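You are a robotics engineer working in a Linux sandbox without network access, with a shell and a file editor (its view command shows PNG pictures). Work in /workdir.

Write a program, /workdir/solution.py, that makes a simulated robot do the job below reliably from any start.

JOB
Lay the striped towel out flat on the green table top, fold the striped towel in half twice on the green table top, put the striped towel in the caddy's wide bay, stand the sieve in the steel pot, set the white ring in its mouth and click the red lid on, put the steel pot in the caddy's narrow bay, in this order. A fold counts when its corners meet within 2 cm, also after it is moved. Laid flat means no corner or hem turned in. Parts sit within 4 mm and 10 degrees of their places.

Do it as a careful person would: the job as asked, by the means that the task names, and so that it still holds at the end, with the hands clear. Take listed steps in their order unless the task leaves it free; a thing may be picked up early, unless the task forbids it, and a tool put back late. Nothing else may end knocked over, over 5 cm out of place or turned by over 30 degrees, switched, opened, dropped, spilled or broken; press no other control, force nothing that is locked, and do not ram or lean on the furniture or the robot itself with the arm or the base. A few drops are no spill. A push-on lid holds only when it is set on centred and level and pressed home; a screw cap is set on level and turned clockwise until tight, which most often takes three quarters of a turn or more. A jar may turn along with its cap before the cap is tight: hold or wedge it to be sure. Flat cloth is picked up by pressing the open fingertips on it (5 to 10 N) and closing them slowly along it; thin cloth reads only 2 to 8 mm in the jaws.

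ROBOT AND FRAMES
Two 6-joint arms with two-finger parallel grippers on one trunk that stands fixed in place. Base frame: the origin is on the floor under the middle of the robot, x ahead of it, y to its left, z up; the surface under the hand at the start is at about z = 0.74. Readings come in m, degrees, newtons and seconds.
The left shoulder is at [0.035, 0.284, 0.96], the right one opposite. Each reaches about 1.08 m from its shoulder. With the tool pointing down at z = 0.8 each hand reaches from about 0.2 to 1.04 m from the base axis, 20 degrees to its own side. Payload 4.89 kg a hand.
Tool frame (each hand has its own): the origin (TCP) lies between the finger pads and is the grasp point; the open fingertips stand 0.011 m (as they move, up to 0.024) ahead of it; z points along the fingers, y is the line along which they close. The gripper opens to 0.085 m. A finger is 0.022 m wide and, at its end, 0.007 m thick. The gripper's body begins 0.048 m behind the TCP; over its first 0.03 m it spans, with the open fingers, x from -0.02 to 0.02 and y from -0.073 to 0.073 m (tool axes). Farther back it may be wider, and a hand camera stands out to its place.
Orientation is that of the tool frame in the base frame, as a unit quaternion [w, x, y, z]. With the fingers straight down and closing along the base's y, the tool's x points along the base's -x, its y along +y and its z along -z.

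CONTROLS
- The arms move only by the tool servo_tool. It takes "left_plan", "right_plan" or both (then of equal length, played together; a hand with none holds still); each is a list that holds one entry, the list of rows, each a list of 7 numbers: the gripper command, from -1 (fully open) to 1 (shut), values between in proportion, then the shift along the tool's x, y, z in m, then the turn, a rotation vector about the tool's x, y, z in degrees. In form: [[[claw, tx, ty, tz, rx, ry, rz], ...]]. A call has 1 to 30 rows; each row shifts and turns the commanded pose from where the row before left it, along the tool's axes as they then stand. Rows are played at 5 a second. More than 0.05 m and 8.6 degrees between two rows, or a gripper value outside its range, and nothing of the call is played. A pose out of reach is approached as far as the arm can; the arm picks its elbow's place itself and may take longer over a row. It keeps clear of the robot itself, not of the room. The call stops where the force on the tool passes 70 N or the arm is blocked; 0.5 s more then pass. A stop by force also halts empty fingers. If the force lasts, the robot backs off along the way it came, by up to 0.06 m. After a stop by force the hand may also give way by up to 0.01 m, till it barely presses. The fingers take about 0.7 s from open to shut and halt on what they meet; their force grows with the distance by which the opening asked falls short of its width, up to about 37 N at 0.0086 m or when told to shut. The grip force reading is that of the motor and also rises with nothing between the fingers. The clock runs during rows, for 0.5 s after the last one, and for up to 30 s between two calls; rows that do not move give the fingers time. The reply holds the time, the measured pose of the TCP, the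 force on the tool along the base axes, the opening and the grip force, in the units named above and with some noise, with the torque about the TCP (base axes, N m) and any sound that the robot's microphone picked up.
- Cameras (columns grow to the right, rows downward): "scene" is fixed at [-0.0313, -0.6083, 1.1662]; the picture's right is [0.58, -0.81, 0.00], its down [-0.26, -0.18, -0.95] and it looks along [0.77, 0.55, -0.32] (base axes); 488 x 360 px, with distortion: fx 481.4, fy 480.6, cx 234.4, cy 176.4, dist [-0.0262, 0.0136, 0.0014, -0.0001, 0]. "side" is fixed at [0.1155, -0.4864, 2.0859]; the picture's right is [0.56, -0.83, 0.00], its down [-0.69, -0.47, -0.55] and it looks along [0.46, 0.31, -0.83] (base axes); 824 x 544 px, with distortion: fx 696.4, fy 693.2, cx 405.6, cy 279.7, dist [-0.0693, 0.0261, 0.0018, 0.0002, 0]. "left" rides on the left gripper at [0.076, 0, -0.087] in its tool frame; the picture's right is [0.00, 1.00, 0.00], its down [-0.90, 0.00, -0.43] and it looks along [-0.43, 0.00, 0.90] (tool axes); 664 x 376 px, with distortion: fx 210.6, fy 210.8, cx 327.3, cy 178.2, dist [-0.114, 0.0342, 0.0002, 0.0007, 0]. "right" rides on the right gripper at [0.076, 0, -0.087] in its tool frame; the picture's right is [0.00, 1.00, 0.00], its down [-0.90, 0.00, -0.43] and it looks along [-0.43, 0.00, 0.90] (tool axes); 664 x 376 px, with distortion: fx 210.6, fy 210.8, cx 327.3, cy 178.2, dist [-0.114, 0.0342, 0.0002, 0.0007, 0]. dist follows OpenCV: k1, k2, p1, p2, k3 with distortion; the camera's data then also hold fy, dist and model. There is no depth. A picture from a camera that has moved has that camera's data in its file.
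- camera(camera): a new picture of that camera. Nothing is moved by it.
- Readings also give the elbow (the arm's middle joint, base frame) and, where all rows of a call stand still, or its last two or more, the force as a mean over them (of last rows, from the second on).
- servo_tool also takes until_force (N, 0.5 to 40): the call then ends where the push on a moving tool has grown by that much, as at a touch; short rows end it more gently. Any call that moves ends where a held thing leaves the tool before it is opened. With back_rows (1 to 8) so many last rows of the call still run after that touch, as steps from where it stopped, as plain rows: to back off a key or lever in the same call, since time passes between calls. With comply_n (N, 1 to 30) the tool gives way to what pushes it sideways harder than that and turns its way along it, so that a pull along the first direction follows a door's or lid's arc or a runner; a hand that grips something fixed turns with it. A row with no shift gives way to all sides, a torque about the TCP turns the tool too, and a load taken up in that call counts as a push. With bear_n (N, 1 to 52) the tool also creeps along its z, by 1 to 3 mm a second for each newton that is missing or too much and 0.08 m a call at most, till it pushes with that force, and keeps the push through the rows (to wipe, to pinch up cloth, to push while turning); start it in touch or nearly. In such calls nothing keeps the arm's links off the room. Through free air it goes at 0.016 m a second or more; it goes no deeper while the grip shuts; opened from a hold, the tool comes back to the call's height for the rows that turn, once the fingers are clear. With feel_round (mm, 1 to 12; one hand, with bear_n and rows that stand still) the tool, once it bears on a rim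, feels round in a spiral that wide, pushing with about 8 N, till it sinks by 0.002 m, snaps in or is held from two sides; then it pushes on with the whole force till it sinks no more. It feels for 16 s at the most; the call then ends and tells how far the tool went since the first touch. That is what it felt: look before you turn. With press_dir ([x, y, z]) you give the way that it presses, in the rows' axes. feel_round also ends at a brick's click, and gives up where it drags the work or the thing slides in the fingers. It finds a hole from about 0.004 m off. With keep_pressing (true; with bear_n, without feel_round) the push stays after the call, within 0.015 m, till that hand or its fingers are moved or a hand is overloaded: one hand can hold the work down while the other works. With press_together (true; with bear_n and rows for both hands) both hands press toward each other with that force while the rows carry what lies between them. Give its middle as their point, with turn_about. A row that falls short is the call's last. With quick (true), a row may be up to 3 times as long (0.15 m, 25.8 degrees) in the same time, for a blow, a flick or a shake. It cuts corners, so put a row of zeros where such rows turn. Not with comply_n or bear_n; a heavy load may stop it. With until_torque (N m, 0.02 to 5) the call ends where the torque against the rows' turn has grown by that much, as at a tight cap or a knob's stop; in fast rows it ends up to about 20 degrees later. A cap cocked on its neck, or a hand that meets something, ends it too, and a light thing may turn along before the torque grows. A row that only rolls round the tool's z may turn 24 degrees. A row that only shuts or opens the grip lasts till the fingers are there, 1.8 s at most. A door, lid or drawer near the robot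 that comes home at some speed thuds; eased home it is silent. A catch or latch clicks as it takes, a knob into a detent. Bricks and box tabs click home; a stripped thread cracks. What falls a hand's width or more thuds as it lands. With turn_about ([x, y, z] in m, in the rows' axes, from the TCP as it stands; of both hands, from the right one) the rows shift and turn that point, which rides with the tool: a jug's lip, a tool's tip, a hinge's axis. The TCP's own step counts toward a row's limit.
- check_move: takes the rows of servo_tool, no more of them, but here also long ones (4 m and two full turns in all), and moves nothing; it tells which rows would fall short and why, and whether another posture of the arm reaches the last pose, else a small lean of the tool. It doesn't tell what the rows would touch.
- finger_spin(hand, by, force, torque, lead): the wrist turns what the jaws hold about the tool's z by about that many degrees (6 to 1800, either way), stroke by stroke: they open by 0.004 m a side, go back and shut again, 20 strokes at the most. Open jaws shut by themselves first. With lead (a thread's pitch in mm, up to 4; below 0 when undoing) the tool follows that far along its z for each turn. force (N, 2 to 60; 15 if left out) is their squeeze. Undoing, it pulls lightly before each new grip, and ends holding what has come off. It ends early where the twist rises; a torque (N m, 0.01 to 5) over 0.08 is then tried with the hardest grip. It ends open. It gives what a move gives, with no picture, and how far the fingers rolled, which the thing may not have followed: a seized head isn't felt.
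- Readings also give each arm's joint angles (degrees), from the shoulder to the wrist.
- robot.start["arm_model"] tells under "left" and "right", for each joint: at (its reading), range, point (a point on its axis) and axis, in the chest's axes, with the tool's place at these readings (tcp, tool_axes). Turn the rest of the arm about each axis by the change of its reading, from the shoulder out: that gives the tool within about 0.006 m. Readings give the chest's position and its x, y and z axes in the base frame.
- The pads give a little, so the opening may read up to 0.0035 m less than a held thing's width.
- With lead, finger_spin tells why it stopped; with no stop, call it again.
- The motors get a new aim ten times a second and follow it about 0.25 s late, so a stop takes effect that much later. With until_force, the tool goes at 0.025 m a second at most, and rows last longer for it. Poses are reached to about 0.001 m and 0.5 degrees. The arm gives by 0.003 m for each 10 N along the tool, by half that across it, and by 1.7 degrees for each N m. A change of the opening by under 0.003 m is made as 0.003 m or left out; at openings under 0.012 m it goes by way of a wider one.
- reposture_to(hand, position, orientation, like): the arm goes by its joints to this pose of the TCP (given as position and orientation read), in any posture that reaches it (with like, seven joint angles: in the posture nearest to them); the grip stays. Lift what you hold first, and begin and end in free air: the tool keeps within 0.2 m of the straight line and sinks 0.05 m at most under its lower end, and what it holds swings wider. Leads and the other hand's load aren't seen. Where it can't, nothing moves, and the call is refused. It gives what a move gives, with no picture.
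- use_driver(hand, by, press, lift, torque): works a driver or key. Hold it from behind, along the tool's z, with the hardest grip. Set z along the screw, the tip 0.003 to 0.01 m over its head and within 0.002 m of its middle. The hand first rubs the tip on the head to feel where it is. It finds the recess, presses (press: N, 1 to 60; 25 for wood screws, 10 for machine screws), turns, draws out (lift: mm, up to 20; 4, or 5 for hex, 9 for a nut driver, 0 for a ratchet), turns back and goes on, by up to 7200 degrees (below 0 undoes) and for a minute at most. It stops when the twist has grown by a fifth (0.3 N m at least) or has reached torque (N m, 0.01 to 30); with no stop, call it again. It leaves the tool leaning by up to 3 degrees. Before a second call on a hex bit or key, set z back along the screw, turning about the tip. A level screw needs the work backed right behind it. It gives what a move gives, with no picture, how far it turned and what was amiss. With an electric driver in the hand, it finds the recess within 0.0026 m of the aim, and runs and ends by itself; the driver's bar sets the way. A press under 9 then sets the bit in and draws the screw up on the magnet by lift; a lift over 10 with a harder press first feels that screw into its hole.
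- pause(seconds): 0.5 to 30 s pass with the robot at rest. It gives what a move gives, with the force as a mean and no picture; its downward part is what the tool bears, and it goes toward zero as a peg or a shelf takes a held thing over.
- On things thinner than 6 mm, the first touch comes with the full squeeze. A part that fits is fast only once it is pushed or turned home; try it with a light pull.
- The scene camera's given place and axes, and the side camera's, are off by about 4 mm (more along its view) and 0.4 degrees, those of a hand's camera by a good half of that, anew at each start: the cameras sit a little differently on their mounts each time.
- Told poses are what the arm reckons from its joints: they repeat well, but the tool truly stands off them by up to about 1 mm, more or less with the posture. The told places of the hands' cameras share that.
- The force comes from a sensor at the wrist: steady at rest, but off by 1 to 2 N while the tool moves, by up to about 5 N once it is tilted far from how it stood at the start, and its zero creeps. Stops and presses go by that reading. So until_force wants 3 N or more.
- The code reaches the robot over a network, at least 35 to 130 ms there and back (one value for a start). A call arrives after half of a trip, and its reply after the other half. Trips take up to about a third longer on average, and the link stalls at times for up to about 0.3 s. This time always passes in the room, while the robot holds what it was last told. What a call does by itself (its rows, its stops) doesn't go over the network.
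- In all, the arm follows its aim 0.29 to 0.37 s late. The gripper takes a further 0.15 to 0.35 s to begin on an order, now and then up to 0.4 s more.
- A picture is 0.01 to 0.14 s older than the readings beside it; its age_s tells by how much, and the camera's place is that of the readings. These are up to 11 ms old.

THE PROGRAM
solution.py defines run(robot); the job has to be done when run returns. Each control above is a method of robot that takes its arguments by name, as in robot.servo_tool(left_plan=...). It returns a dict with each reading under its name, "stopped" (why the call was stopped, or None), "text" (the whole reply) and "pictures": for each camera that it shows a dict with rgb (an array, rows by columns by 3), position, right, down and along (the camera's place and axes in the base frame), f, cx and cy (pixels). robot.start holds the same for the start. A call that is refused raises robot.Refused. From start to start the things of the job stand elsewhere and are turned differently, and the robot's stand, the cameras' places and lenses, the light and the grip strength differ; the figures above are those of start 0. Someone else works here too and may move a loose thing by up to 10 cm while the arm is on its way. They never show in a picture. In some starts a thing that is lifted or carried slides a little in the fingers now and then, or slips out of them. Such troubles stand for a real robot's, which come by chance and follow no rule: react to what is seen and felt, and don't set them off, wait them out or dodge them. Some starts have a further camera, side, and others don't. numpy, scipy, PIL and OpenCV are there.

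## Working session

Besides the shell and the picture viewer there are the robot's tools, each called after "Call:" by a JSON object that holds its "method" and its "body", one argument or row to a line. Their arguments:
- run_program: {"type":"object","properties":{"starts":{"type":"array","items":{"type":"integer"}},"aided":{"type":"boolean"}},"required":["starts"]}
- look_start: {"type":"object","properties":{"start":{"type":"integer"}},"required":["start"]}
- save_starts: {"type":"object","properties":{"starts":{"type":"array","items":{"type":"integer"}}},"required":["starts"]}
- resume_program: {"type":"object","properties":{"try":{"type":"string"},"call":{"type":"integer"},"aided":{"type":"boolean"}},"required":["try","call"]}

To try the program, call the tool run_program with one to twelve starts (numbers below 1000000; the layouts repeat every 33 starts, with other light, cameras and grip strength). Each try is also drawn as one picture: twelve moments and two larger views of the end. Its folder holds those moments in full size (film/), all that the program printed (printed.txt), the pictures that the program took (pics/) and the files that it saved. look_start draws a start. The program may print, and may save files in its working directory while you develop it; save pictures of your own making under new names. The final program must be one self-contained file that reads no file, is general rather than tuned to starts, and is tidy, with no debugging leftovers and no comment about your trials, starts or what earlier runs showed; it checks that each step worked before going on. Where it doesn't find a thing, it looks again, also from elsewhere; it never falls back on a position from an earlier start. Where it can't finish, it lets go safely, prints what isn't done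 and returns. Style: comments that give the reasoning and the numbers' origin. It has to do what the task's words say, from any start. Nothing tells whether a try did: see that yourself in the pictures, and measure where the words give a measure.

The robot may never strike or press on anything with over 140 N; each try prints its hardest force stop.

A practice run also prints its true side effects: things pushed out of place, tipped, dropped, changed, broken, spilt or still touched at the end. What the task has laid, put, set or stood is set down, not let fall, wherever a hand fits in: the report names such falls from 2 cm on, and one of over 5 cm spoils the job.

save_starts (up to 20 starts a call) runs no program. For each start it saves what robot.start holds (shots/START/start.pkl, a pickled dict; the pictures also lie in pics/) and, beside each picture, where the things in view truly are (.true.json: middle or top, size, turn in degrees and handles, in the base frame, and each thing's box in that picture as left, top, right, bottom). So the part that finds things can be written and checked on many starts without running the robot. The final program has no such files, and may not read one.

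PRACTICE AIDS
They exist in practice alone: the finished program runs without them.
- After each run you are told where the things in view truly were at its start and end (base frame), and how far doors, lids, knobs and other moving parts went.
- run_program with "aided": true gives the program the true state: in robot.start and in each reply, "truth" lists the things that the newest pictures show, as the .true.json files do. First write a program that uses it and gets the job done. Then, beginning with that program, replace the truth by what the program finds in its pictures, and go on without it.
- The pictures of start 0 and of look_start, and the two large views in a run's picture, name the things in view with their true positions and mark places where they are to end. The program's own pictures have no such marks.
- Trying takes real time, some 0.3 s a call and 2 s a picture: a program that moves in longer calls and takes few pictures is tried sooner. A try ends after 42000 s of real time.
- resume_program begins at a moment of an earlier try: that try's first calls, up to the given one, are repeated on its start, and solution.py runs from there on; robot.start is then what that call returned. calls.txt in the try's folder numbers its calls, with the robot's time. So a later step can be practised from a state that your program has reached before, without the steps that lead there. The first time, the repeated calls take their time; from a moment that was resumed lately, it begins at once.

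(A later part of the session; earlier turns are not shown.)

Call:
{"method": "run_program", "body": {
  "starts": [1,2,3,6,7,8,12,22,26,31,34,35],
  "aided": true
}}

```text
start 1: the program ran to its end; ended at 84 s after 73 calls; force stops 0; side effects: none; picture: runs/056_start1/film.png
truly, at the start (base frame, m): striped towel middle [0.885, 0.292, 0.76], its own corners [[0.782, 0.235, 0.761], [0.839, 0.297, 0.741], [0.993, 0.381, 0.741], [0.931, 0.208, 0.741]], 22% lying open; green table top top [0.875, 0.2, 0.74], turned -90.0 degrees; caddy's wide bay top [0.905, -0.163, 0.745], turned -90.0 degrees; steel pot middle [0.725, -0.175, 0.768], turned 165.0 degrees; brass sieve middle [0.653, -0.161, 0.764], turned 76.0 degrees; splash ring middle [0.721, -0.248, 0.747], turned -175.0 degrees; washer lid middle [0.679, -0.323, 0.75], turned 89.0 degrees; caddy's narrow bay top [0.905, -0.29, 0.745], turned -90.0 degrees; wooden caddy middle [0.905, -0.2, 0.756], turned -90.0 degrees
truly, at the end (base frame, m): striped towel middle [0.885, 0.292, 0.76], its own corners [[0.782, 0.235, 0.761], [0.839, 0.297, 0.741], [0.993, 0.381, 0.741], [0.931, 0.208, 0.741]], 22% lying open; green table top top [0.875, 0.2, 0.74], turned -90.0 degrees; caddy's wide bay top [0.905, -0.163, 0.745], turned -90.0 degrees; steel pot middle [0.728, -0.111, 0.768], turned 163.0 degrees; brass sieve middle [0.886, -0.106, 0.769], turned 86.0 degrees; splash ring middle [0.721, -0.248, 0.747], turned -175.0 degrees; washer lid middle [0.679, -0.323, 0.75], turned 89.0 degrees; caddy's narrow bay top [0.905, -0.29, 0.745], turned -90.0 degrees; wooden caddy middle [0.905, -0.2, 0.756], turned -90.0 degrees; folded yellow t-shirt middle [0.808, 0.598, 0.77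], turned -89.0 degrees; folded yellow t-shirt middle [0.803, 0.602, 0.75], turned -91.0 degrees; door lever middle [0.489, 0.822, 1.021], turned to -0.0 degrees (shut 0.0, open 40.0)
truly, parts that move: door lever turns from 0 (shut) to 40 (open) degrees: -0 at the start, -0 to -0 on the way, -0 at the end

start 2: the program ran to its end; ended at 176 s after 118 calls; force stops 0; side effects: none; picture: runs/056_start2/film.png
truly, at the start (base frame, m): striped towel middle [0.968, 0.261, 0.76], its own corners [[0.838, 0.206, 0.758], [0.927, 0.228, 0.741], [1.053, 0.365, 0.741], [1.004, 0.356, 0.741]], 20% lying open; green table top top [0.875, 0.2, 0.74], turned -90.0 degrees; caddy's wide bay top [0.905, -0.163, 0.745], turned -90.0 degrees; steel pot middle [0.718, -0.111, 0.768], turned -159.0 degrees; brass sieve middle [0.667, -0.247, 0.764], turned 60.0 degrees; splash ring middle [0.624, -0.069, 0.747], turned -14.0 degrees; washer lid middle [0.669, -0.331, 0.75], turned 28.0 degrees; caddy's narrow bay top [0.905, -0.29, 0.745], turned -90.0 degrees; wooden caddy middle [0.905, -0.2, 0.756], turned -90.0 degrees
truly, at the end (base frame, m): striped towel middle [0.968, 0.261, 0.76], its own corners [[0.838, 0.206, 0.758], [0.927, 0.228, 0.741], [1.053, 0.365, 0.741], [1.004, 0.356, 0.741]], 20% lying open; green table top top [0.875, 0.2, 0.74], turned -90.0 degrees; caddy's wide bay top [0.906, -0.163, 0.745], turned -90.0 degrees; steel pot middle [0.907, -0.289, 0.773], turned -158.0 degrees; brass sieve middle [0.907, -0.29, 0.773], turned 117.0 degrees; splash ring middle [0.906, -0.289, 0.802], turned -14.0 degrees; washer lid middle [0.907, -0.289, 0.802], turned 29.0 degrees; caddy's narrow bay top [0.905, -0.29, 0.745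], turned -90.0 degrees; wooden caddy middle [0.906, -0.2, 0.756], turned -90.0 degrees; folded yellow t-shirt middle [0.808, 0.598, 0.77], turned -89.0 degrees; folded yellow t-shirt middle [0.803, 0.602, 0.75], turned -91.0 degrees; door lever middle [0.489, 0.822, 1.021], turned to -0.0 degrees (shut 0.0, open 40.0)
truly, parts that move: door lever turns from 0 (shut) to 40 (open) degrees: -0 at the start, -0 to -0 on the way, -0 at the end

start 3: the program ran to its end; ended at 178 s after 111 calls; force stops 0; side effects: none; picture: runs/056_start3/film.png
truly, at the start (base frame, m): striped towel middle [0.922, 0.25, 0.762], its own corners [[0.818, 0.205, 0.743], [0.882, 0.26, 0.741], [1.029, 0.329, 0.741], [0.976, 0.196, 0.754]], 18% lying open; green table top top [0.875, 0.2, 0.74], turned -90.0 degrees; caddy's wide bay top [0.905, -0.163, 0.745], turned -90.0 degrees; steel pot middle [0.665, -0.089, 0.768], turned -34.0 degrees; brass sieve middle [0.704, -0.196, 0.764], turned 93.0 degrees; splash ring middle [0.638, -0.174, 0.747], turned -165.0 degrees; washer lid middle [0.699, -0.269, 0.75], turned -118.0 degrees; caddy's narrow bay top [0.905, -0.29, 0.745], turned -90.0 degrees; wooden caddy middle [0.905, -0.2, 0.756], turned -90.0 degrees
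truly, at the end (base frame, m): striped towel middle [0.922, 0.25, 0.762], its own corners [[0.818, 0.205, 0.743], [0.882, 0.26, 0.741], [1.029, 0.329, 0.741], [0.976, 0.196, 0.754]], 18% lying open; green table top top [0.875, 0.2, 0.74], turned -90.0 degrees; caddy's wide bay top [0.905, -0.163, 0.745], turned -90.0 degrees; steel pot middle [0.909, -0.288, 0.773], turned -32.0 degrees; brass sieve middle [0.908, -0.288, 0.773], turned -79.0 degrees; splash ring middle [0.909, -0.288, 0.802], turned -168.0 degrees; washer lid middle [0.909, -0.288, 0.802], turned -78.0 degrees; caddy's narrow bay top [0.905, -0.29, 0.745], turned -90.0 degrees; wooden caddy middle [0.905, -0.2, 0.756], turned -90.0 degrees; folded yellow t-shirt middle [0.808, 0.598, 0.77], turned -89.0 degrees; folded yellow t-shirt middle [0.803, 0.602, 0.75], turned -91.0 degrees; door lever middle [0.489, 0.822, 1.021], turned to -0.0 degrees (shut 0.0, open 40.0)
truly, parts that move: door lever turns from 0 (shut) to 40 (open) degrees: -0 at the start, -0 to -0 on the way, -0 at the end

start 6: the program ran to its end; ended at 54 s after 63 calls; force stops 0; side effects: none; picture: runs/056_start6/film.png
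truly, at the start (base frame, m): striped towel middle [0.87, 0.256, 0.76], its own corners [[0.757, 0.228, 0.757], [0.834, 0.257, 0.741], [0.994, 0.332, 0.741], [0.895, 0.164, 0.741]], 23% lying open; green table top top [0.875, 0.2, 0.74], turned -90.0 degrees; caddy's wide bay top [0.905, -0.163, 0.745], turned -90.0 degrees; steel pot middle [0.642, -0.214, 0.768], turned -19.0 degrees; brass sieve middle [0.683, -0.105, 0.764], turned -94.0 degrees; splash ring middle [0.726, -0.221, 0.747], turned 174.0 degrees; washer lid middle [0.67, -0.308, 0.75], turned 173.0 degrees; caddy's narrow bay top [0.905, -0.29, 0.745], turned -90.0 degrees
truly, at the end (base frame, m): striped towel middle [0.87, 0.256, 0.76], its own corners [[0.757, 0.228, 0.757], [0.834, 0.257, 0.741], [0.994, 0.332, 0.741], [0.895, 0.164, 0.741]], 23% lying open; green table top top [0.875, 0.2, 0.74], turned -90.0 degrees; caddy's wide bay top [0.905, -0.163, 0.745], turned -90.0 degrees; steel pot middle [0.642, -0.214, 0.768], turned -19.0 degrees; brass sieve middle [0.657, -0.2, 0.82], turned -11.0 degrees; splash ring middle [0.726, -0.221, 0.747], turned 174.0 degrees; washer lid middle [0.67, -0.308, 0.75], turned 173.0 degrees; caddy's narrow bay top [0.905, -0.29, 0.745], turned -90.0 degrees; wooden caddy middle [0.905, -0.2, 0.756], turned -90.0 degrees; folded yellow t-shirt middle [0.808, 0.598, 0.77], turned -89.0 degrees; folded yellow t-shirt middle [0.803, 0.602, 0.75], turned -91.0 degrees; door lever middle [0.489, 0.822, 1.021], turned to -0.0 degrees (shut 0.0, open 40.0)
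truly, parts that move: door lever turns from 0 (shut) to 40 (open) degrees: -0 at the start, -0 to -0 on the way, -0 at the end

start 7: the program ran to its end; ended at 194 s after 122 calls; force stops 0; side effects: none; picture: runs/056_start7/film.png
truly, at the start (base frame, m): striped towel middle [0.93, 0.218, 0.756], its own corners [[0.816, 0.162, 0.754], [0.882, 0.215, 0.741], [1.046, 0.29, 0.741], [0.957, 0.33, 0.741]], 24% lying open; green table top top [0.875, 0.15, 0.74], turned -90.0 degrees; caddy's wide bay top [0.905, -0.213, 0.745], turned -90.0 degrees; steel pot middle [0.707, -0.172, 0.768], turned 125.0 degrees; brass sieve middle [0.643, -0.319, 0.764], turned 91.0 degrees; splash ring middle [0.643, -0.246, 0.747], turned -3.0 degrees; washer lid middle [0.718, -0.353, 0.75], turned 49.0 degrees; caddy's narrow bay top [0.905, -0.34, 0.745], turned -90.0 degrees; folded yellow t-shirt middle [0.808, 0.548, 0.77], turned -89.0 degrees; folded yellow t-shirt middle [0.803, 0.552, 0.75], turned -91.0 degrees
truly, at the end (base frame, m): striped towel middle [0.93, 0.218, 0.756], its own corners [[0.816, 0.162, 0.754], [0.882, 0.215, 0.741], [1.046, 0.29, 0.741], [0.957, 0.33, 0.741]], 24% lying open; green table top top [0.875, 0.15, 0.74], turned -90.0 degrees; caddy's wide bay top [0.906, -0.213, 0.745], turned -90.0 degrees; steel pot middle [0.905, -0.34, 0.773], turned 118.0 degrees; brass sieve middle [0.905, -0.34, 0.773], turned -6.0 degrees; splash ring middle [0.906, -0.34, 0.802], turned -6.0 degrees; washer lid middle [0.905, -0.34, 0.802], turned 119.0 degrees; caddy's narrow bay top [0.906, -0.34, 0.745], turned -90.0 degrees; wooden caddy middle [0.906, -0.25, 0.756], turned -90.0 degrees; folded yellow t-shirt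 middle [0.808, 0.548, 0.77], turned -89.0 degrees; folded yellow t-shirt middle [0.803, 0.552, 0.75], turned -91.0 degrees

start 8: the program ran to its end; ended at 158 s after 113 calls; force stops 0; side effects: none; picture: runs/056_start8/film.png
truly, at the start (base frame, m): striped towel middle [0.906, 0.265, 0.762], its own corners [[0.793, 0.222, 0.748], [0.867, 0.274, 0.741], [1.016, 0.344, 0.741], [0.959, 0.185, 0.741]], 21% lying open; green table top top [0.875, 0.2, 0.74], turned -90.0 degrees; caddy's wide bay top [0.905, -0.163, 0.745], turned -90.0 degrees; steel pot middle [0.716, -0.07, 0.768], turned 35.0 degrees; brass sieve middle [0.636, -0.21, 0.764], turned 130.0 degrees; splash ring middle [0.728, -0.31, 0.747], turned -75.0 degrees; washer lid middle [0.632, -0.324, 0.75], turned -34.0 degrees; caddy's narrow bay top [0.905, -0.29, 0.745], turned -90.0 degrees
truly, at the end (base frame, m): striped towel middle [0.906, 0.265, 0.762], its own corners [[0.793, 0.222, 0.748], [0.867, 0.274, 0.741], [1.016, 0.344, 0.741], [0.959, 0.185, 0.741]], 21% lying open; green table top top [0.875, 0.2, 0.74], turned -90.0 degrees; caddy's wide bay top [0.905, -0.163, 0.745], turned -90.0 degrees; steel pot middle [0.905, -0.289, 0.773], turned 35.0 degrees; brass sieve middle [0.906, -0.288, 0.773], turned 172.0 degrees; splash ring middle [0.724, -0.206, 0.747], turned -27.0 degrees; washer lid middle [0.905, -0.289, 0.802], turned -36.0 degrees; caddy's narrow bay top [0.905, -0.29, 0.745], turned -90.0 degrees; wooden caddy middle [0.905, -0.2, 0.756], turned -90.0 degrees; folded yellow t-shirt middle [0.808, 0.598, 0.77], turned -89.0 degrees; folded yellow t-shirt middle [0.803, 0.602, 0.75], turned -91.0 degrees; door lever middle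 [0.489, 0.822, 1.021], turned to -0.0 degrees (shut 0.0, open 40.0)
truly, parts that move: door lever turns from 0 (shut) to 40 (open) degrees: -0 at the start, -0 to -0 on the way, -0 at the end

start 12: the program ran to its end; ended at 74 s after 67 calls; force stops 0; side effects: none; picture: runs/056_start12/film.png
truly, at the start (base frame, m): striped towel middle [0.899, 0.276, 0.76], its own corners [[0.785, 0.215, 0.763], [0.846, 0.284, 0.741], [1.017, 0.368, 0.741], [0.942, 0.212, 0.746]], 22% lying open; green table top top [0.875, 0.2, 0.74], turned -90.0 degrees; caddy's wide bay top [0.905, -0.163, 0.745], turned -90.0 degrees; steel pot middle [0.728, -0.068, 0.768], turned -144.0 degrees; brass sieve middle [0.688, -0.161, 0.764], turned 74.0 degrees; splash ring middle [0.673, -0.23, 0.747], turned 97.0 degrees; washer lid middle [0.699, -0.32, 0.75], turned -58.0 degrees; caddy's narrow bay top [0.905, -0.29, 0.745], turned -90.0 degrees
truly, at the end (base frame, m): striped towel middle [0.899, 0.276, 0.76], its own corners [[0.785, 0.215, 0.763], [0.846, 0.284, 0.741], [1.017, 0.368, 0.741], [0.942, 0.212, 0.746]], 22% lying open; green table top top [0.875, 0.2, 0.74], turned -90.0 degrees; caddy's wide bay top [0.905, -0.163, 0.745], turned -90.0 degrees; steel pot middle [0.728, -0.068, 0.768], turned -144.0 degrees; brass sieve middle [0.844, -0.301, 0.769], turned 48.0 degrees; splash ring middle [0.673, -0.23, 0.747], turned 97.0 degrees; washer lid middle [0.699, -0.32, 0.75], turned -58.0 degrees; caddy's narrow bay top [0.905, -0.29, 0.745], turned -90.0 degrees; wooden caddy middle [0.905, -0.2, 0.756], turned -90.0 degrees; folded yellow t-shirt middle [0.808, 0.598, 0.77], turned -89.0 degrees; folded yellow t-shirt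 middle [0.803, 0.602, 0.75], turned -91.0 degrees; door lever middle [0.489, 0.822, 1.021], turned to -0.0 degrees (shut 0.0, open 40.0)
truly, parts that move: door lever turns from 0 (shut) to 40 (open) degrees: -0 at the start, -0 to -0 on the way, -0 at the end

start 22: the program ran to its end; ended at 170 s after 113 calls; force stops 0; side effects: none; picture: runs/056_start22/film.png
truly, at the start (base frame, m): striped towel middle [0.962, 0.22, 0.76], its own corners [[0.849, 0.17, 0.755], [0.915, 0.236, 0.741], [1.085, 0.286, 0.741], [0.989, 0.128, 0.741]], 22% lying open; green table top top [0.925, 0.15, 0.74], turned -90.0 degrees; caddy's wide bay top [0.955, -0.213, 0.745], turned -90.0 degrees; steel pot middle [0.704, -0.271, 0.768], turned 83.0 degrees; brass sieve middle [0.769, -0.15, 0.764], turned -84.0 degrees; splash ring middle [0.776, -0.273, 0.747], turned 178.0 degrees; washer lid middle [0.762, -0.373, 0.75], turned 129.0 degrees; caddy's narrow bay top [0.955, -0.34, 0.745], turned -90.0 degrees
truly, at the end (base frame, m): striped towel middle [0.962, 0.22, 0.76], its own corners [[0.849, 0.17, 0.755], [0.915, 0.236, 0.741], [1.085, 0.286, 0.741], [0.989, 0.128, 0.741]], 22% lying open; green table top top [0.925, 0.15, 0.74], turned -90.0 degrees; caddy's wide bay top [0.955, -0.212, 0.745], turned -90.0 degrees; steel pot middle [0.954, -0.341, 0.773], turned 81.0 degrees; brass sieve middle [0.954, -0.341, 0.773], turned -156.0 degrees; splash ring middle [0.954, -0.341, 0.802], turned -105.0 degrees; washer lid middle [0.954, -0.341, 0.802], turned 179.0 degrees; caddy's narrow bay top [0.955, -0.34, 0.745], turned -90.0 degrees; wooden caddy middle [0.955, -0.25, 0.756], turned -90.0 degrees; door lever middle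 [0.539, 0.772, 1.021], turned to -0.0 degrees (shut 0.0, open 40.0); folded yellow t-shirt middle [0.858, 0.548, 0.77], turned -89.0 degrees; folded yellow t-shirt middle [0.853, 0.552, 0.75], turned -91.0 degrees
truly, parts that move: door lever turns from 0 (shut) to 40 (open) degrees: -0 at the start, -0 to -0 on the way, -0 at the end

start 26: the program ran to its end; ended at 215 s after 115 calls; force stops 0; side effects: none; picture: runs/056_start26/film.png
truly, at the start (base frame, m): striped towel middle [0.904, 0.303, 0.759], its own corners [[0.792, 0.254, 0.758], [0.854, 0.303, 0.741], [1.026, 0.372, 0.741], [0.915, 0.401, 0.741]], 23% lying open; green table top top [0.875, 0.25, 0.74], turned -90.0 degrees; caddy's wide bay top [0.905, -0.113, 0.745], turned -90.0 degrees; steel pot middle [0.716, -0.06, 0.768], turned 174.0 degrees; brass sieve middle [0.634, -0.037, 0.764], turned -4.0 degrees; splash ring middle [0.708, -0.242, 0.747], turned -137.0 degrees; washer lid middle [0.69, -0.137, 0.75], turned -2.0 degrees; caddy's narrow bay top [0.905, -0.24, 0.745], turned -90.0 degrees; wooden caddy middle [0.905, -0.15, 0.756], turned -90.0 degrees
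truly, at the end (base frame, m): striped towel middle [0.904, 0.303, 0.759], its own corners [[0.792, 0.254, 0.758], [0.854, 0.303, 0.741], [1.026, 0.372, 0.741], [0.915, 0.401, 0.741]], 23% lying open; green table top top [0.875, 0.25, 0.74], turned -90.0 degrees; caddy's wide bay top [0.905, -0.113, 0.745], turned -90.0 degrees; steel pot middle [0.903, -0.24, 0.773], turned 171.0 degrees; brass sieve middle [0.902, -0.239, 0.773], turned 76.0 degrees; splash ring middle [0.902, -0.24, 0.802], turned -81.0 degrees; washer lid middle [0.903, -0.24, 0.802], turned 38.0 degrees; caddy's narrow bay top [0.905, -0.24, 0.745], turned -90.0 degrees; wooden caddy middle [0.905, -0.15, 0.756], turned -90.0 degrees; folded yellow t-shirt middle [0.808, 0.648, 0.77], turned -89.0 degrees; folded yellow t-shirt middle [0.803, 0.652, 0.75], turned -91.0 degrees

start 31: the program ran to its end; ended at 168 s after 118 calls; force stops 0; side effects: none; picture: runs/056_start31/film.png
truly, at the start (base frame, m): striped towel middle [0.927, 0.206, 0.762], its own corners [[0.807, 0.177, 0.755], [0.88, 0.222, 0.741], [1.044, 0.27, 0.743], [0.923, 0.232, 0.795]], 19% lying open; green table top top [0.875, 0.15, 0.74], turned -90.0 degrees; caddy's wide bay top [0.905, -0.213, 0.745], turned -90.0 degrees; steel pot middle [0.663, -0.136, 0.768], turned -6.0 degrees; brass sieve middle [0.65, -0.217, 0.764], turned -103.0 degrees; splash ring middle [0.727, -0.236, 0.747], turned -101.0 degrees; washer lid middle [0.69, -0.319, 0.75], turned -51.0 degrees; caddy's narrow bay top [0.905, -0.34, 0.745], turned -90.0 degrees; folded yellow t-shirt middle [0.808, 0.548, 0.77], turned -89.0 degrees; folded yellow t-shirt middle [0.803, 0.552, 0.75], turned -91.0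 degrees
truly, at the end (base frame, m): striped towel middle [0.927, 0.206, 0.762], its own corners [[0.807, 0.177, 0.755], [0.88, 0.222, 0.741], [1.044, 0.27, 0.743], [0.923, 0.232, 0.795]], 19% lying open; green table top top [0.875, 0.15, 0.74], turned -90.0 degrees; caddy's wide bay top [0.905, -0.213, 0.745], turned -90.0 degrees; steel pot middle [0.905, -0.34, 0.773], turned -5.0 degrees; brass sieve middle [0.905, -0.339, 0.773], turned -45.0 degrees; splash ring middle [0.905, -0.341, 0.802], turned -20.0 degrees; washer lid middle [0.905, -0.34, 0.802], turned -21.0 degrees; caddy's narrow bay top [0.905, -0.34, 0.745], turned -90.0 degrees; wooden caddy middle [0.905, -0.25, 0.756], turned -90.0 degrees; folded yellow t-shirt middle [0.808, 0.548, 0.77], turned -89.0 degrees; folded yellow t-shirt middle [0.803, 0.552, 0.75], turned -91.0 degrees; door lever middle [0.489, 0.772, 1.021], turned to -0.0 degrees (shut 0.0, open 40.0)
truly, parts that move: door lever turns from 0 (shut) to 40 (open) degrees: -0 at the start, -0 to -0 on the way, -0 at the end

start 34: the program ran to its end; ended at 86 s after 68 calls; force stops 0; side effects: none; picture: runs/056_start34/film.png
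truly, at the start (base frame, m): striped towel middle [0.885, 0.292, 0.76], its own corners [[0.782, 0.235, 0.761], [0.839, 0.297, 0.741], [0.993, 0.381, 0.741], [0.931, 0.208, 0.741]], 22% lying open; green table top top [0.875, 0.2, 0.74], turned -90.0 degrees; caddy's wide bay top [0.905, -0.163, 0.745], turned -90.0 degrees; steel pot middle [0.725, -0.175, 0.768], turned 165.0 degrees; brass sieve middle [0.653, -0.161, 0.764], turned 76.0 degrees; splash ring middle [0.721, -0.248, 0.747], turned -175.0 degrees; washer lid middle [0.679, -0.323, 0.75], turned 89.0 degrees; caddy's narrow bay top [0.905, -0.29, 0.745], turned -90.0 degrees; wooden caddy middle [0.905, -0.2, 0.756], turned -90.0 degrees
truly, at the end (base frame, m): striped towel middle [0.885, 0.292, 0.76], its own corners [[0.782, 0.235, 0.761], [0.839, 0.297, 0.741], [0.993, 0.381, 0.741], [0.931, 0.208, 0.741]], 22% lying open; green table top top [0.875, 0.2, 0.74], turned -90.0 degrees; caddy's wide bay top [0.905, -0.163, 0.745], turned -90.0 degrees; steel pot middle [0.725, -0.175, 0.768], turned 165.0 degrees; brass sieve middle [0.94, -0.153, 0.769], turned 4.0 degrees; splash ring middle [0.721, -0.248, 0.747], turned -175.0 degrees; washer lid middle [0.679, -0.323, 0.75], turned 89.0 degrees; caddy's narrow bay top [0.905, -0.29, 0.745], turned -90.0 degrees; wooden caddy middle [0.905, -0.2, 0.756], turned -90.0 degrees; folded yellow t-shirt middle [0.808, 0.598, 0.77], turned -89.0 degrees; folded yellow t-shirt middle [0.803, 0.602, 0.75], turned -91.0 degrees; door lever middle [0.489, 0.822, 1.021], turned to -0.0 degrees (shut 0.0, open 40.0)
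truly, parts that move: door lever turns from 0 (shut) to 40 (open) degrees: -0 at the start, -0 to -0 on the way, -0 at the end

start 35: the program ran to its end; ended at 82 s after 72 calls; force stops 0; side effects: none; picture: runs/056_start35/film.png
truly, at the start (base frame, m): striped towel middle [0.968, 0.261, 0.76], its own corners [[0.838, 0.206, 0.758], [0.927, 0.228, 0.741], [1.053, 0.365, 0.741], [1.004, 0.356, 0.741]], 20% lying open; green table top top [0.875, 0.2, 0.74], turned -90.0 degrees; caddy's wide bay top [0.905, -0.163, 0.745], turned -90.0 degrees; steel pot middle [0.718, -0.111, 0.768], turned -159.0 degrees; brass sieve middle [0.667, -0.247, 0.764], turned 60.0 degrees; splash ring middle [0.624, -0.069, 0.747], turned -14.0 degrees; washer lid middle [0.669, -0.331, 0.75], turned 28.0 degrees; caddy's narrow bay top [0.905, -0.29, 0.745], turned -90.0 degrees
truly, at the end (base frame, m): striped towel middle [0.968, 0.261, 0.76], its own corners [[0.838, 0.206, 0.758], [0.927, 0.228, 0.741], [1.053, 0.365, 0.741], [1.004, 0.356, 0.741]], 20% lying open; green table top top [0.875, 0.2, 0.74], turned -90.0 degrees; caddy's wide bay top [0.905, -0.163, 0.745], turned -90.0 degrees; steel pot middle [0.718, -0.111, 0.768], turned -159.0 degrees; brass sieve middle [0.841, -0.181, 0.769], turned -169.0 degrees; splash ring middle [0.624, -0.069, 0.747], turned -14.0 degrees; washer lid middle [0.669, -0.331, 0.75], turned 28.0 degrees; caddy's narrow bay top [0.905, -0.29, 0.745], turned -90.0 degrees; wooden caddy middle [0.905, -0.2, 0.756], turned -90.0 degrees; folded yellow t-shirt middle [0.808, 0.598, 0.77], turned -89.0 degrees; folded yellow t-shirt middle [0.803, 0.602, 0.75], turned -91.0 degrees; door lever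 middle [0.489, 0.822, 1.021], turned to -0.0 degrees (shut 0.0, open 40.0)
truly, parts that move: door lever turns from 0 (shut) to 40 (open) degrees: -0 at the start, -0 to -0 on the way, -0 at the end
```

```bash
cd /workdir; cp dev/final_055.py solution.py; ls; ls src dev runs | head -150; cat dev/ps.sh; wc -l src/*.py dev/final_055.py
```

```text
dev
pics
runs
shots
solution.py
src
start0
dev:
base0.py
base1.py
bay.py
build.py
c_see_049.py
calib.py
calib2.py
chk.py
corn.py
crop.py
d_towel_019.py
d_towel_020.py
d_towel_023.py
d_towel_024.py
d_towel_025.py
d_towel_026.py
d_towel_027.py
d_towel_033.py
d_towel_037.py
d_towel_045.py
d_towel_049.py
d_towel_054.py
dbg_trials_026.py
dog.py
e1.py
e2.py
e3.py
e4.py
e5.py
e6.py
e7.py
e_parts_see_038.py
e_parts_see_055.py
endz.py
f1.py
f1b.py
f1stat.py
f2.py
f2b.py
f_parts_038.py
f_parts_055.py
fake.py
fake2.py
final_038.py
final_053.py
final_054.py
final_055.py
fingers.py
fingers2.py
flat2.pkl
flat2.py
flatstat.py
flaws.py
flawstat.pkl
flawstat.py
grabs.py
hangs.py
hems.py
hstat.py
inbay.py
incaddy.py
ir.py
keep
kin.py
l.sh
lane.py
lastlay.py
lowview.py
m.png
m2.png
m375.png
m376.png
m377.png
m378.png
m379.png
m381.png
m384.png
m385.png
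m386.png
m388.png
mont.py
offs.py
offs2.py
old_d_towel.py
p1.py
p2.py
p5.py
p6.py
p7.py
pick.py
pick2.py
pick3.py
ps.sh
r1.py
r2.py
r3.py
room.py
s.sh
scooppics.py
scoopw.pkl
scoopw.py
seq.py
stack.py
stage.py
story.py
t1.py
t2.py
t3.py
t4.py
tip.py
track.py
track2.py
trials.py
unc.py
util.py
x1.py
x2.py

runs:
003_start0
004_start0
004_start10
004_start18
004_start2
004_start5
004_start8
005_start0
005_start1
005_start10
005_start16
005_start18
005_start2
005_start22
005_start26
005_start3
005_start31
005_start5
005_start8
006_start0
006_start7
007_start0
007_start1
007_start18
007_start2
008_start0
008_start1
008_start18
009_start0
009_start18
for d in runs/$1_start*; do echo "== ${d#runs/}: $(grep -E '^(gap|proud|knob|floor|DONE|TROUBLE)|heard|held thing' $d/log.txt | sed 's/.*heard/heard/; s/.*the held thing.*/LOST/' | tr '\n' ';')"; done
   164 src/a_geom.py
   112 src/b_move.py
   378 src/c_see.py
   818 src/d_towel.py
   159 src/e_parts_see.py
   317 src/f_parts.py
    25 src/y_main.py
    78 src/z_debug.py
  1913 dev/final_055.py
  3964 total
```

```bash
cd /workdir; cat dev/p7.py; cat /tmp/var.json; bash dev/ps.sh 056 | head -200
```

```text
def run(robot):
    VAR.update(variant()); _DBG['notowel']=True
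    arms = Arms(robot); pot = PotJob(arms)
    arms.move({"left":[PARKED["left"]]},quick=True)
    pot.find_caddy()
    try:
        potxy=pot.locate(POT)
        for rep in range(3):
            if not pot.pick(SIEVE): continue
            now=arms.aim['right'][0]; k=VAR['kind']
            if k=='bay':
                d=VAR['dir']; xy=pot.caddy.centre+VAR['off']; side=-1 if d>0 else 1
                p,ax=hem_pose('right',xy,0.085,VAR.get('lean',62),heading(d),side)
                pot.go(To(at(now,0.89)),To(at(xy,0.89),hand_axes(d+90*side)),To(p,ax),To(rows=2),To(opening=0.04),To(rows=6),To(p+0.1*UP))
            else:
                xy=potxy+VAR['off']
                pot.go(To(at(now,0.885)),To(at(xy,0.888),hand_axes(90)),To(rows=2),To(opening=0.04),To(rows=6))
            pot.load=None
            pot.look_down(xy,TABLE_Z+0.3,0,OPEN)
            t=_DBG['truth'].get(_PN['sieve'])
            log('DROP',t and (t['centre'],t['tilt']))
            if not t or t['tilt']>20 or k=='bay': break
        pot.calibrate()
        if not pot.seated(SIEVE,POT): pot.fit(SIEVE,POT)
        for part,under in ((RING,POT),(LID,RING)): pot.fit(part,under)
        pot.stow(); log('DONE')
    except Trouble as e: log('TROUBLE',e)
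[{"kind": "bay", "dir": -40, "off": [-0.07, 0.06]}, {"kind": "bay", "dir": 40, "off": [-0.08, 0.07]}, {"kind": "bay", "dir": 10, "off": [-0.03, 0.03]}, {"kind": "bay", "dir": -60, "off": [-0.08, -0.06]}, {"kind": "bay", "dir": 60, "off": [-0.05, 0.08]}, {"kind": "bay", "dir": -10, "off": [-0.11, 0.03]}, {"kind": "rim", "off": [0.025, 0.0]}, {"kind": "rim", "off": [0.018, 0.018]}, {"kind": "rim", "off": [0.0, 0.028]}, {"kind": "rim", "off": [0.0, -0.025]}, {"kind": "rim", "off": [0.03, -0.01]}, {"kind": "rim", "off": [0.012, 0.008]}]== 056_start1: knob 0.0;TROUBLE the sieve wasn't found standing on the table;
== 056_start12: knob 0.0;TROUBLE the sieve wasn't found standing on the table;
== 056_start2: knob 0.0;gap sieve 0.006;knob 0.9936;gap ring 0.0001;proud ring 0.0002;gap lid 0.0092;gap felt lid 0.0009;heard: snap;floor 0.0003;DONE;
== 056_start22: knob 0.0;gap sieve 0.006;knob 0.8656;gap ring 0.0053;gap felt ring -0.0006;proud ring -0.0004;gap lid 0.0086;gap felt lid 0.0006;heard: snap;floor -0.0002;DONE;
== 056_start26: knob 0.0;LOST;knob 0.0;gap sieve 0.0061;knob 0.9616;gap ring 0.0061;gap felt ring -0.0009;proud ring -0.0003;gap lid 0.0169;gap felt lid 0.0165;gap felt lid 0.0096;gap felt lid 0.0009;heard: snap;floor -0.0002;DONE;
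== 056_start3: knob 0.0;gap sieve 0.0058;knob 0.728;gap ring 0.0061;gap felt ring 0.0001;proud ring -0.0003;gap lid 0.017;gap felt lid 0.009;gap felt lid 0.0022;heard: snap;floor -0.0001;DONE;
== 056_start31: knob 0.0;gap sieve 0.0057;knob 0.824;gap ring -0.0001;proud ring 0.0002;gap lid 0.0008;heard: snap;proud lid -0.0005;floor 0.0001;DONE;
== 056_start34: knob 0.0;TROUBLE the sieve wasn't found standing on the table;
== 056_start35: knob 0.0;TROUBLE the sieve wasn't found standing on the table;
== 056_start6: TROUBLE the sieve wasn't found standing on the table;
== 056_start7: knob 0.0;gap sieve 0.0064;knob 1.0;gap ring 0.0;proud ring -0.0001;gap lid 0.0169;gap felt lid 0.0088;gap felt lid 0.0009;heard: snap;floor 0.0;DONE;
== 056_start8: LOST;LOST;knob 0.0;gap sieve 0.0065;knob 0.9216;LOST;proud ring -0.008;gap lid 0.0002;heard: snap;floor -0.0001;DONE;
```

```bash
cd /workdir; cat src/f_parts.py
```

```text
# ----------------------------------------------------------------------------------------------
# Putting the pot together, with the right hand
# ----------------------------------------------------------------------------------------------

EYE_HEIGHT = 0.18       # of the camera over what it measures; the held sieve then clears the pot by 3 cm

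# Where each part's foot is once it is in place, over the pot's own foot: the sieve on the pot's floor,
# the ring with its skirt in the mouth, the lid over the ring.
SEAT = {SIEVE: 0.004, RING: 0.05, LID: 0.047}


class PotJob:
    def __init__(self, arms):
        self.arms = arms
        self.bias = np.zeros(2)         # the camera's error, along the tool's x and y
        self.seen_at = {}
        self.caddy = None
        self.top = POT                  # the uppermost part of the pot as far as it is built
        self.picture = self.load = None
        self.offset = self.sunk = 0.0
        self.snapped = False

    def go(self, *way, **options):
        whole = self.arms.move({"right": list(way)}, **options)
        self.snapped |= any(word in self.arms.heard() for word in ("snap", "click"))
        return whole

    def yaw(self):
        return 45 + wrap(bearing(self.arms.aim["right"][1][:, 1]) - 135)

    def foot(self, part):
        return TABLE_Z + (SEAT.get(part, 0) if part is self.top else 0)

    # ---- looking

    def look_down(self, xy, z, yaw, opening=None):
        """A picture with the camera right over xy at height z."""
        p, axes = carry_pose("right", (xy[0], min(xy[1], RIGHT_HANDS_SIDE), z) - hand_axes(yaw) @ EYE, yaw)
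        now = self.arms.aim["right"][0]
        clear = min(p[2], TABLE_Z + 0.14)
        rise = [To(at(now, clear)), To()] if now[2] < clear - 0.01 else []
        self.go(*rise, To(p, axes, opening), To(), quick=not self.load)
        self.picture = self.arms.picture("right")
        return self.picture

    def find_caddy(self):
        """The caddy, seen from just inside its near wall: from there its outline is its rim alone."""
        guesses = [self.caddy] if self.caddy else [Caddy(self.arms.robot.start["pictures"][h]) for h in HANDS[::-1]]
        places = [c.centre for c in guesses if c.found] + [(0.85, y) for y in (-0.25, 0.0)]
        for xy in places:
            for z in (1.12, 1.15):
                caddy = Caddy(self.look_down(np.array(xy) - [0.1, 0], z, 0, OPEN))
                if not caddy.found:
                    break
                self.caddy = caddy
                if caddy.whole and dist(caddy.centre, self.picture["position"][:2]) < 0.18:
                    return caddy
                xy = caddy.centre
        raise Trouble("the caddy wasn't found")

    def locate(self, part, yaw=None):
        """The part's middle, measured from right above it; it is searched for if it isn't where it was."""
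        foot, yaw = self.foot(part), np.clip(self.yaw(), -90, 90) if yaw is None else yaw
        lookouts = [(0.68, -0.22), (0.7, -0.02), (0.66, -0.35), (0.8, -0.2), (0.78, 0.15)]
        xy = self.seen_at.get(part)
        for _ in range(12):
            if xy is not None:
                picture = self.look_down(xy, foot + part.face + EYE_HEIGHT, yaw)
            elif lookouts:
                picture = self.look_down(lookouts.pop(0), TABLE_Z + 0.32, 0, None if self.load else OPEN)
            else:
                break
            aimed, xy = xy, spot(picture, part, foot)
            # At the end of its reach the hand leans, and that takes the camera up to 3 cm off its aim.
            if (aimed is not None and xy is not None and dist(xy, aimed) < 0.012
                    and dist(xy, picture["position"][:2]) < 0.04):
                self.seen_at[part] = centre(picture, part, xy, foot) - hand_axes(yaw)[:2, :2] @ self.bias
                dbg_part(part, self.seen_at[part])  #DBG
                return self.seen_at[part]
            stray = stray_sieve(picture) if part is SIEVE and xy is None else None
            if stray:
                xy = self.stand_up(stray[0])
            elif aimed is None:
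                for other in (SIEVE, RING, LID, POT):
                    place = spot(picture, other, self.foot(other))
                    self.seen_at[other] = self.seen_at.get(other) if place is None else place
        raise Trouble(f"the {part.name} wasn't found standing on the table")

    def calibrate(self):
        """The camera sits some 2 mm off its stated place. That error turns with the hand, so half the
        difference between two opposite looks at the pot gives it."""
        for _ in range(3):
            places = [self.locate(POT, yaw) for yaw in (-90, 90)]
            if dist(*places) < 0.016:
                self.bias = hand_axes(90)[:2, :2].T @ (places[1] - places[0]) / 2
                self.seen_at[POT] = np.mean(places, 0)
                log('bias', self.bias)  #DBG
                return
        raise Trouble("the pot didn't stay where it was seen")

    def clear_yaw(self, xy):
        """The closing line that keeps the fingers' links (6.5 cm to each side) clear of the neighbours."""
        things = [(p, 0) for p in self.caddy.rim()]
        for other in (SIEVE, RING, LID, POT):
            place = spot(self.picture, other, self.foot(other))
            if place is not None and dist(place, xy) > 0.03:
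                things.append((place, other.radius))

        def room(yaw):
            line = xy + np.outer(np.linspace(-0.055, 0.055, 12), heading(yaw + 90))
            gap = min(np.linalg.norm(line - p, axis=1).min() - r for p, r in things)
            return min(gap, 0.035) - 2e-5 * abs(yaw - self.yaw())

        return max(range(-90, 91, 10), key=room)

    # ---- handling

    def grip_height(self, part, foot):
        return foot + part.height - part.bite + tip_length(part.width)

    def height(self):
        return self.arms.pose("right")[0][2]

    def holds(self, part):
        """The pads give, so the opening reads up to 3.5 mm under the width."""
        return -0.005 < self.arms.width("right") - part.width < 0.002

    def home_in(self, xy, z):
        """Takes out what the rows' rounding has left; the arm doesn't answer to less than 0.6 mm."""
        miss = at(xy, z) - self.arms.pose("right")[0]
        if np.abs(miss[:2]).max() > 0.0006:
            self.go(To(self.arms.aim["right"][0] + 0.8 * miss))

    def lower(self, z):
        """Goes straight down to z or to the first touch; True if there was no touch."""
        return self.go(To(self.arms.aim["right"][0] + (z - self.height()) * UP), until_force=4)

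    def release(self, part):
        self.load = None
        # Inside the pot's 43 mm mouth the fingers have room to open by 5 mm.
        self.go(To(opening=part.width + (0.005 if part is SIEVE else 0.012)))
        self.go(To(at(self.arms.aim["right"][0], max(self.height() + 0.03, TABLE_Z + 0.11)), rows=3))

    def pick(self, part):
        xy = self.locate(part)
        axes, z = hand_axes(self.clear_yaw(xy)), self.grip_height(part, self.foot(part))
        above = z + part.bite + 0.007
        self.go(To(at(xy, max(z + 0.06, TABLE_Z + 0.11)), axes, part.width + 0.016), To(at(xy, above), rows=2), To())
        self.home_in(xy, above)
        if self.lower(z):
            self.go(To(opening=part.width + 0.003), To(opening=0), To())
            if self.holds(part):
                # The jaws centre the part along their closing line; across it, it stays where it was.
                p, axes = self.arms.pose("right")
                self.load, self.offset = part, (xy - p[:2]) @ axes[:2, 0]
                self.sunk = z - p[2]
                return True
        self.release(part)
        return False

    def stand_up(self, xy):
        """Takes the fallen sieve by the faces of its disc, which stands 36 mm high and so over most of
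        what it may have rolled against, and stands it where the towel lay. Gives where it is then."""
        stray = stray_sieve(self.look_down(xy, TABLE_Z + EYE_HEIGHT, 0, OPEN))
        if not stray:
            return None
        middle, way = stray
        # Lying, it is a T whose foot is some 3.5 cm from its middle; standing, it has a radius of 2 cm.
        if dist(way, 0) < 0.023:
            return middle
        xy, side = middle - 0.007 * unit(way), -1 if way[1] > 0 else 1
        # In the caddy it lies higher, which lets the fingertips stay over the walls.
        z = TABLE_Z + (CADDY_RIM + 0.002 if self.caddy.covers(xy) else 0.027) + tip_length(SIEVE.face)
        self.go(To(at(xy, z + 0.08), hand_axes(bearing(way) + 90 * side), 0.024), To(at(xy, z + 0.04)), To())
        if self.lower(z) or self.height() < z + 0.006:
            self.go(To(opening=0.01), To(opening=0), To())
        if abs(self.arms.width("right") - SIEVE.face) > 0.003:
            self.release(SIEVE)
            return xy
        # Leant by 52 degrees, the lower finger still has room under the disc, and the sieve is 38
        # degrees off upright; it rights itself from up to about 60.
        place = np.array([self.caddy.centre[0] - 0.18, RIGHT_HANDS_SIDE - 0.04])
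        p, axes = hem_pose("right", place, 0.035, 52, AHEAD, side)
        self.go(To(at(xy, z + 0.07)), To(at(place, z + 0.07), hand_axes(90 * side)), To(p, axes), To())
        self.lower(self.height() - 0.025)
        self.go(To(opening=0.016), To(), To(self.arms.aim["right"][0] - 0.04 * axes[:, 2], rows=6))
        return place

    def put_back(self, part):
        """Stands the held part where it was taken from."""
        xy, z = self.seen_at[part], self.grip_height(part, self.foot(part))
        self.go(To(at(self.arms.aim["right"][0], TABLE_Z + 0.15)), To(at(xy, TABLE_Z + 0.15)), To(at(xy, z + 0.02)))
        self.lower(z - 0.015)
        self.release(part)

    def let_go(self):
        if self.load:
            self.put_back(self.load)

    def set_on(self, part):
        """Lowers the held part onto the pot; True if it has gone down to its seat."""
        # Turned sideways for this look, the hand keeps the part over the table, not over the caddy.
        xy = self.locate(self.top, 90 if self.yaw() > 0 else -90)
        if not self.holds(part):
            return False
        xy = xy - self.offset * self.arms.aim["right"][1][:2, 0]
        seat = self.grip_height(part, TABLE_Z + SEAT[part]) - self.sunk
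        above = self.grip_height(part, self.foot(self.top) + self.top.height + 0.005)
        self.go(To(at(xy, above + 0.015)), To(at(xy, above), rows=2), To())
        self.home_in(xy, above)
        if part is SIEVE:
            # The fingers thicken 7 mm above their tips and would jam in the mouth, so they stop 4 mm
            # inside it, and the sieve settles the last 6 mm by itself.
            self.lower(seat + 0.006)
            log('gap', part.name, self.height() - seat)  #DBG
            return self.holds(part) and self.height() - seat < 0.01
        if self.lower(seat - 0.006):
            # Nothing was in the way, so the pot isn't there any more.
            return False
        log('gap', part.name, self.height() - seat)  #DBG
        # The play is under half a millimetre, so the way in is mostly found by feel; the lid has to
        # find it twice, over the ring and over the pot's rim.
        for _ in range(3):
            if self.holds(part) and 0.004 < self.height() - seat < 0.02:
                self.go(To(rows=5), bear_n=8, feel_round=3)
                log('gap felt', part.name, self.height() - seat)  #DBG
        return self.holds(part) and self.height() - seat < 0.004

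    def press(self, newtons):
        """Bears down, then takes back the arm's give of 0.3 mm for each newton."""
        self.go(To(rows=6), bear_n=newtons)
        self.go(To(self.arms.aim["right"][0] + 0.0003 * newtons * UP))

    def touch_top(self, opening, newtons):
        """Presses the fingertips on the uppermost part; gives how far it stands over its seat."""
        xy = self.seen_at[self.top]
        z = self.foot(self.top) + self.top.height + tip_length(opening)
        self.go(To(at(xy, z + 0.04), opening=opening), To(rows=4), To(at(xy, z + 0.012)))
        self.lower(z - 0.004)
        self.press(newtons)
        proud = self.height() - z
        log('proud', self.top.name, proud)  #DBG
        self.go(To(at(xy, z + 0.04)))
        return proud

    def seated(self, part, under):
        """Whether the part is in its place: by a look at the pot, and for ring and lid by a push."""
        if part is SIEVE:
            xy = self.locate(POT)
            knob = Map(self.picture, TABLE_Z + SEAT[SIEVE] + SIEVE.height, around(xy, 0.006), 0.0005)
            log('knob', (knob.warm > 0.27).mean())  #DBG
            return (knob.warm > 0.27).mean() > 0.3
        foot = TABLE_Z + SEAT[part]
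        xy = spot(self.look_down(self.seen_at[under], foot + part.face + EYE_HEIGHT, self.yaw()), part, foot)
        if xy is None:
            return False
        self.top, self.seen_at[part] = part, xy
        self.locate(part)
        if part is RING:
            # Opened by 32 mm, the fingertips stand on its flange.
            return self.touch_top(0.032, 8) < 0.002
        return self.snapped or self.touch_top(0, 50) < 0.002

    def fit(self, part, under):
        """Takes a part to its seat on the part under it."""
        for _ in range(6):
            if self.load is not part and not self.pick(part):
                continue
            self.top, self.snapped = under, False
            down = self.set_on(part)
            if down and part is LID:
                # It begins to slide in the jaws at about 30 N; more is given with the fingertips.
                self.press(22)
            if not down and self.holds(part):
                self.put_back(part)
                continue
            # One that has slipped out of the fingers may have come down on the pot, too.
            self.release(part)
            if self.seated(part, under):
                return
        raise Trouble(f"the {part.name} isn't seated")

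    def assemble(self):
        self.find_caddy()
        self.calibrate()
        for part, under in ((SIEVE, POT), (RING, POT), (LID, RING)):
            self.fit(part, under)
            dbg_parts(self.arms)  #DBG

    def stow(self):
        """Lifts the pot by its lid, which also tries the lid, and stands it in the narrow bay."""
        foot = TABLE_Z + CADDY_FLOOR + SEAT[LID]
        for _ in range(4):
            caddy = self.find_caddy()
            if not self.pick(LID):
                continue
            floor = self.grip_height(LID, foot) - self.sunk
            xy, clear = caddy.narrow_bay - hand_axes(0)[:2, :2] @ self.bias, floor + CADDY_RIM + 0.01
            self.go(To(at(self.arms.aim["right"][0], clear), rows=3), To(at(xy, clear), rows=8), To())
            if not self.holds(LID):
                self.release(LID)
                continue
            if self.lower(floor - 0.006):
                # Nothing has met the floor, so the lid has come off by itself.
                self.seen_at[RING] = self.seen_at[LID]
                self.fit(LID, RING)
                continue
            log('floor', self.height() - floor)  #DBG
            if self.height() > floor + 0.012:
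                self.put_back(LID)
                continue
            self.release(LID)
            place = spot(self.look_down(xy, foot + LID.face + EYE_HEIGHT, self.yaw()), LID, foot)
            dbg_parts(self.arms)  #DBG
            if place is not None and abs((place - xy) @ caddy.narrow_side) < 0.015:
                return
        raise Trouble("the pot isn't in the narrow bay")
```

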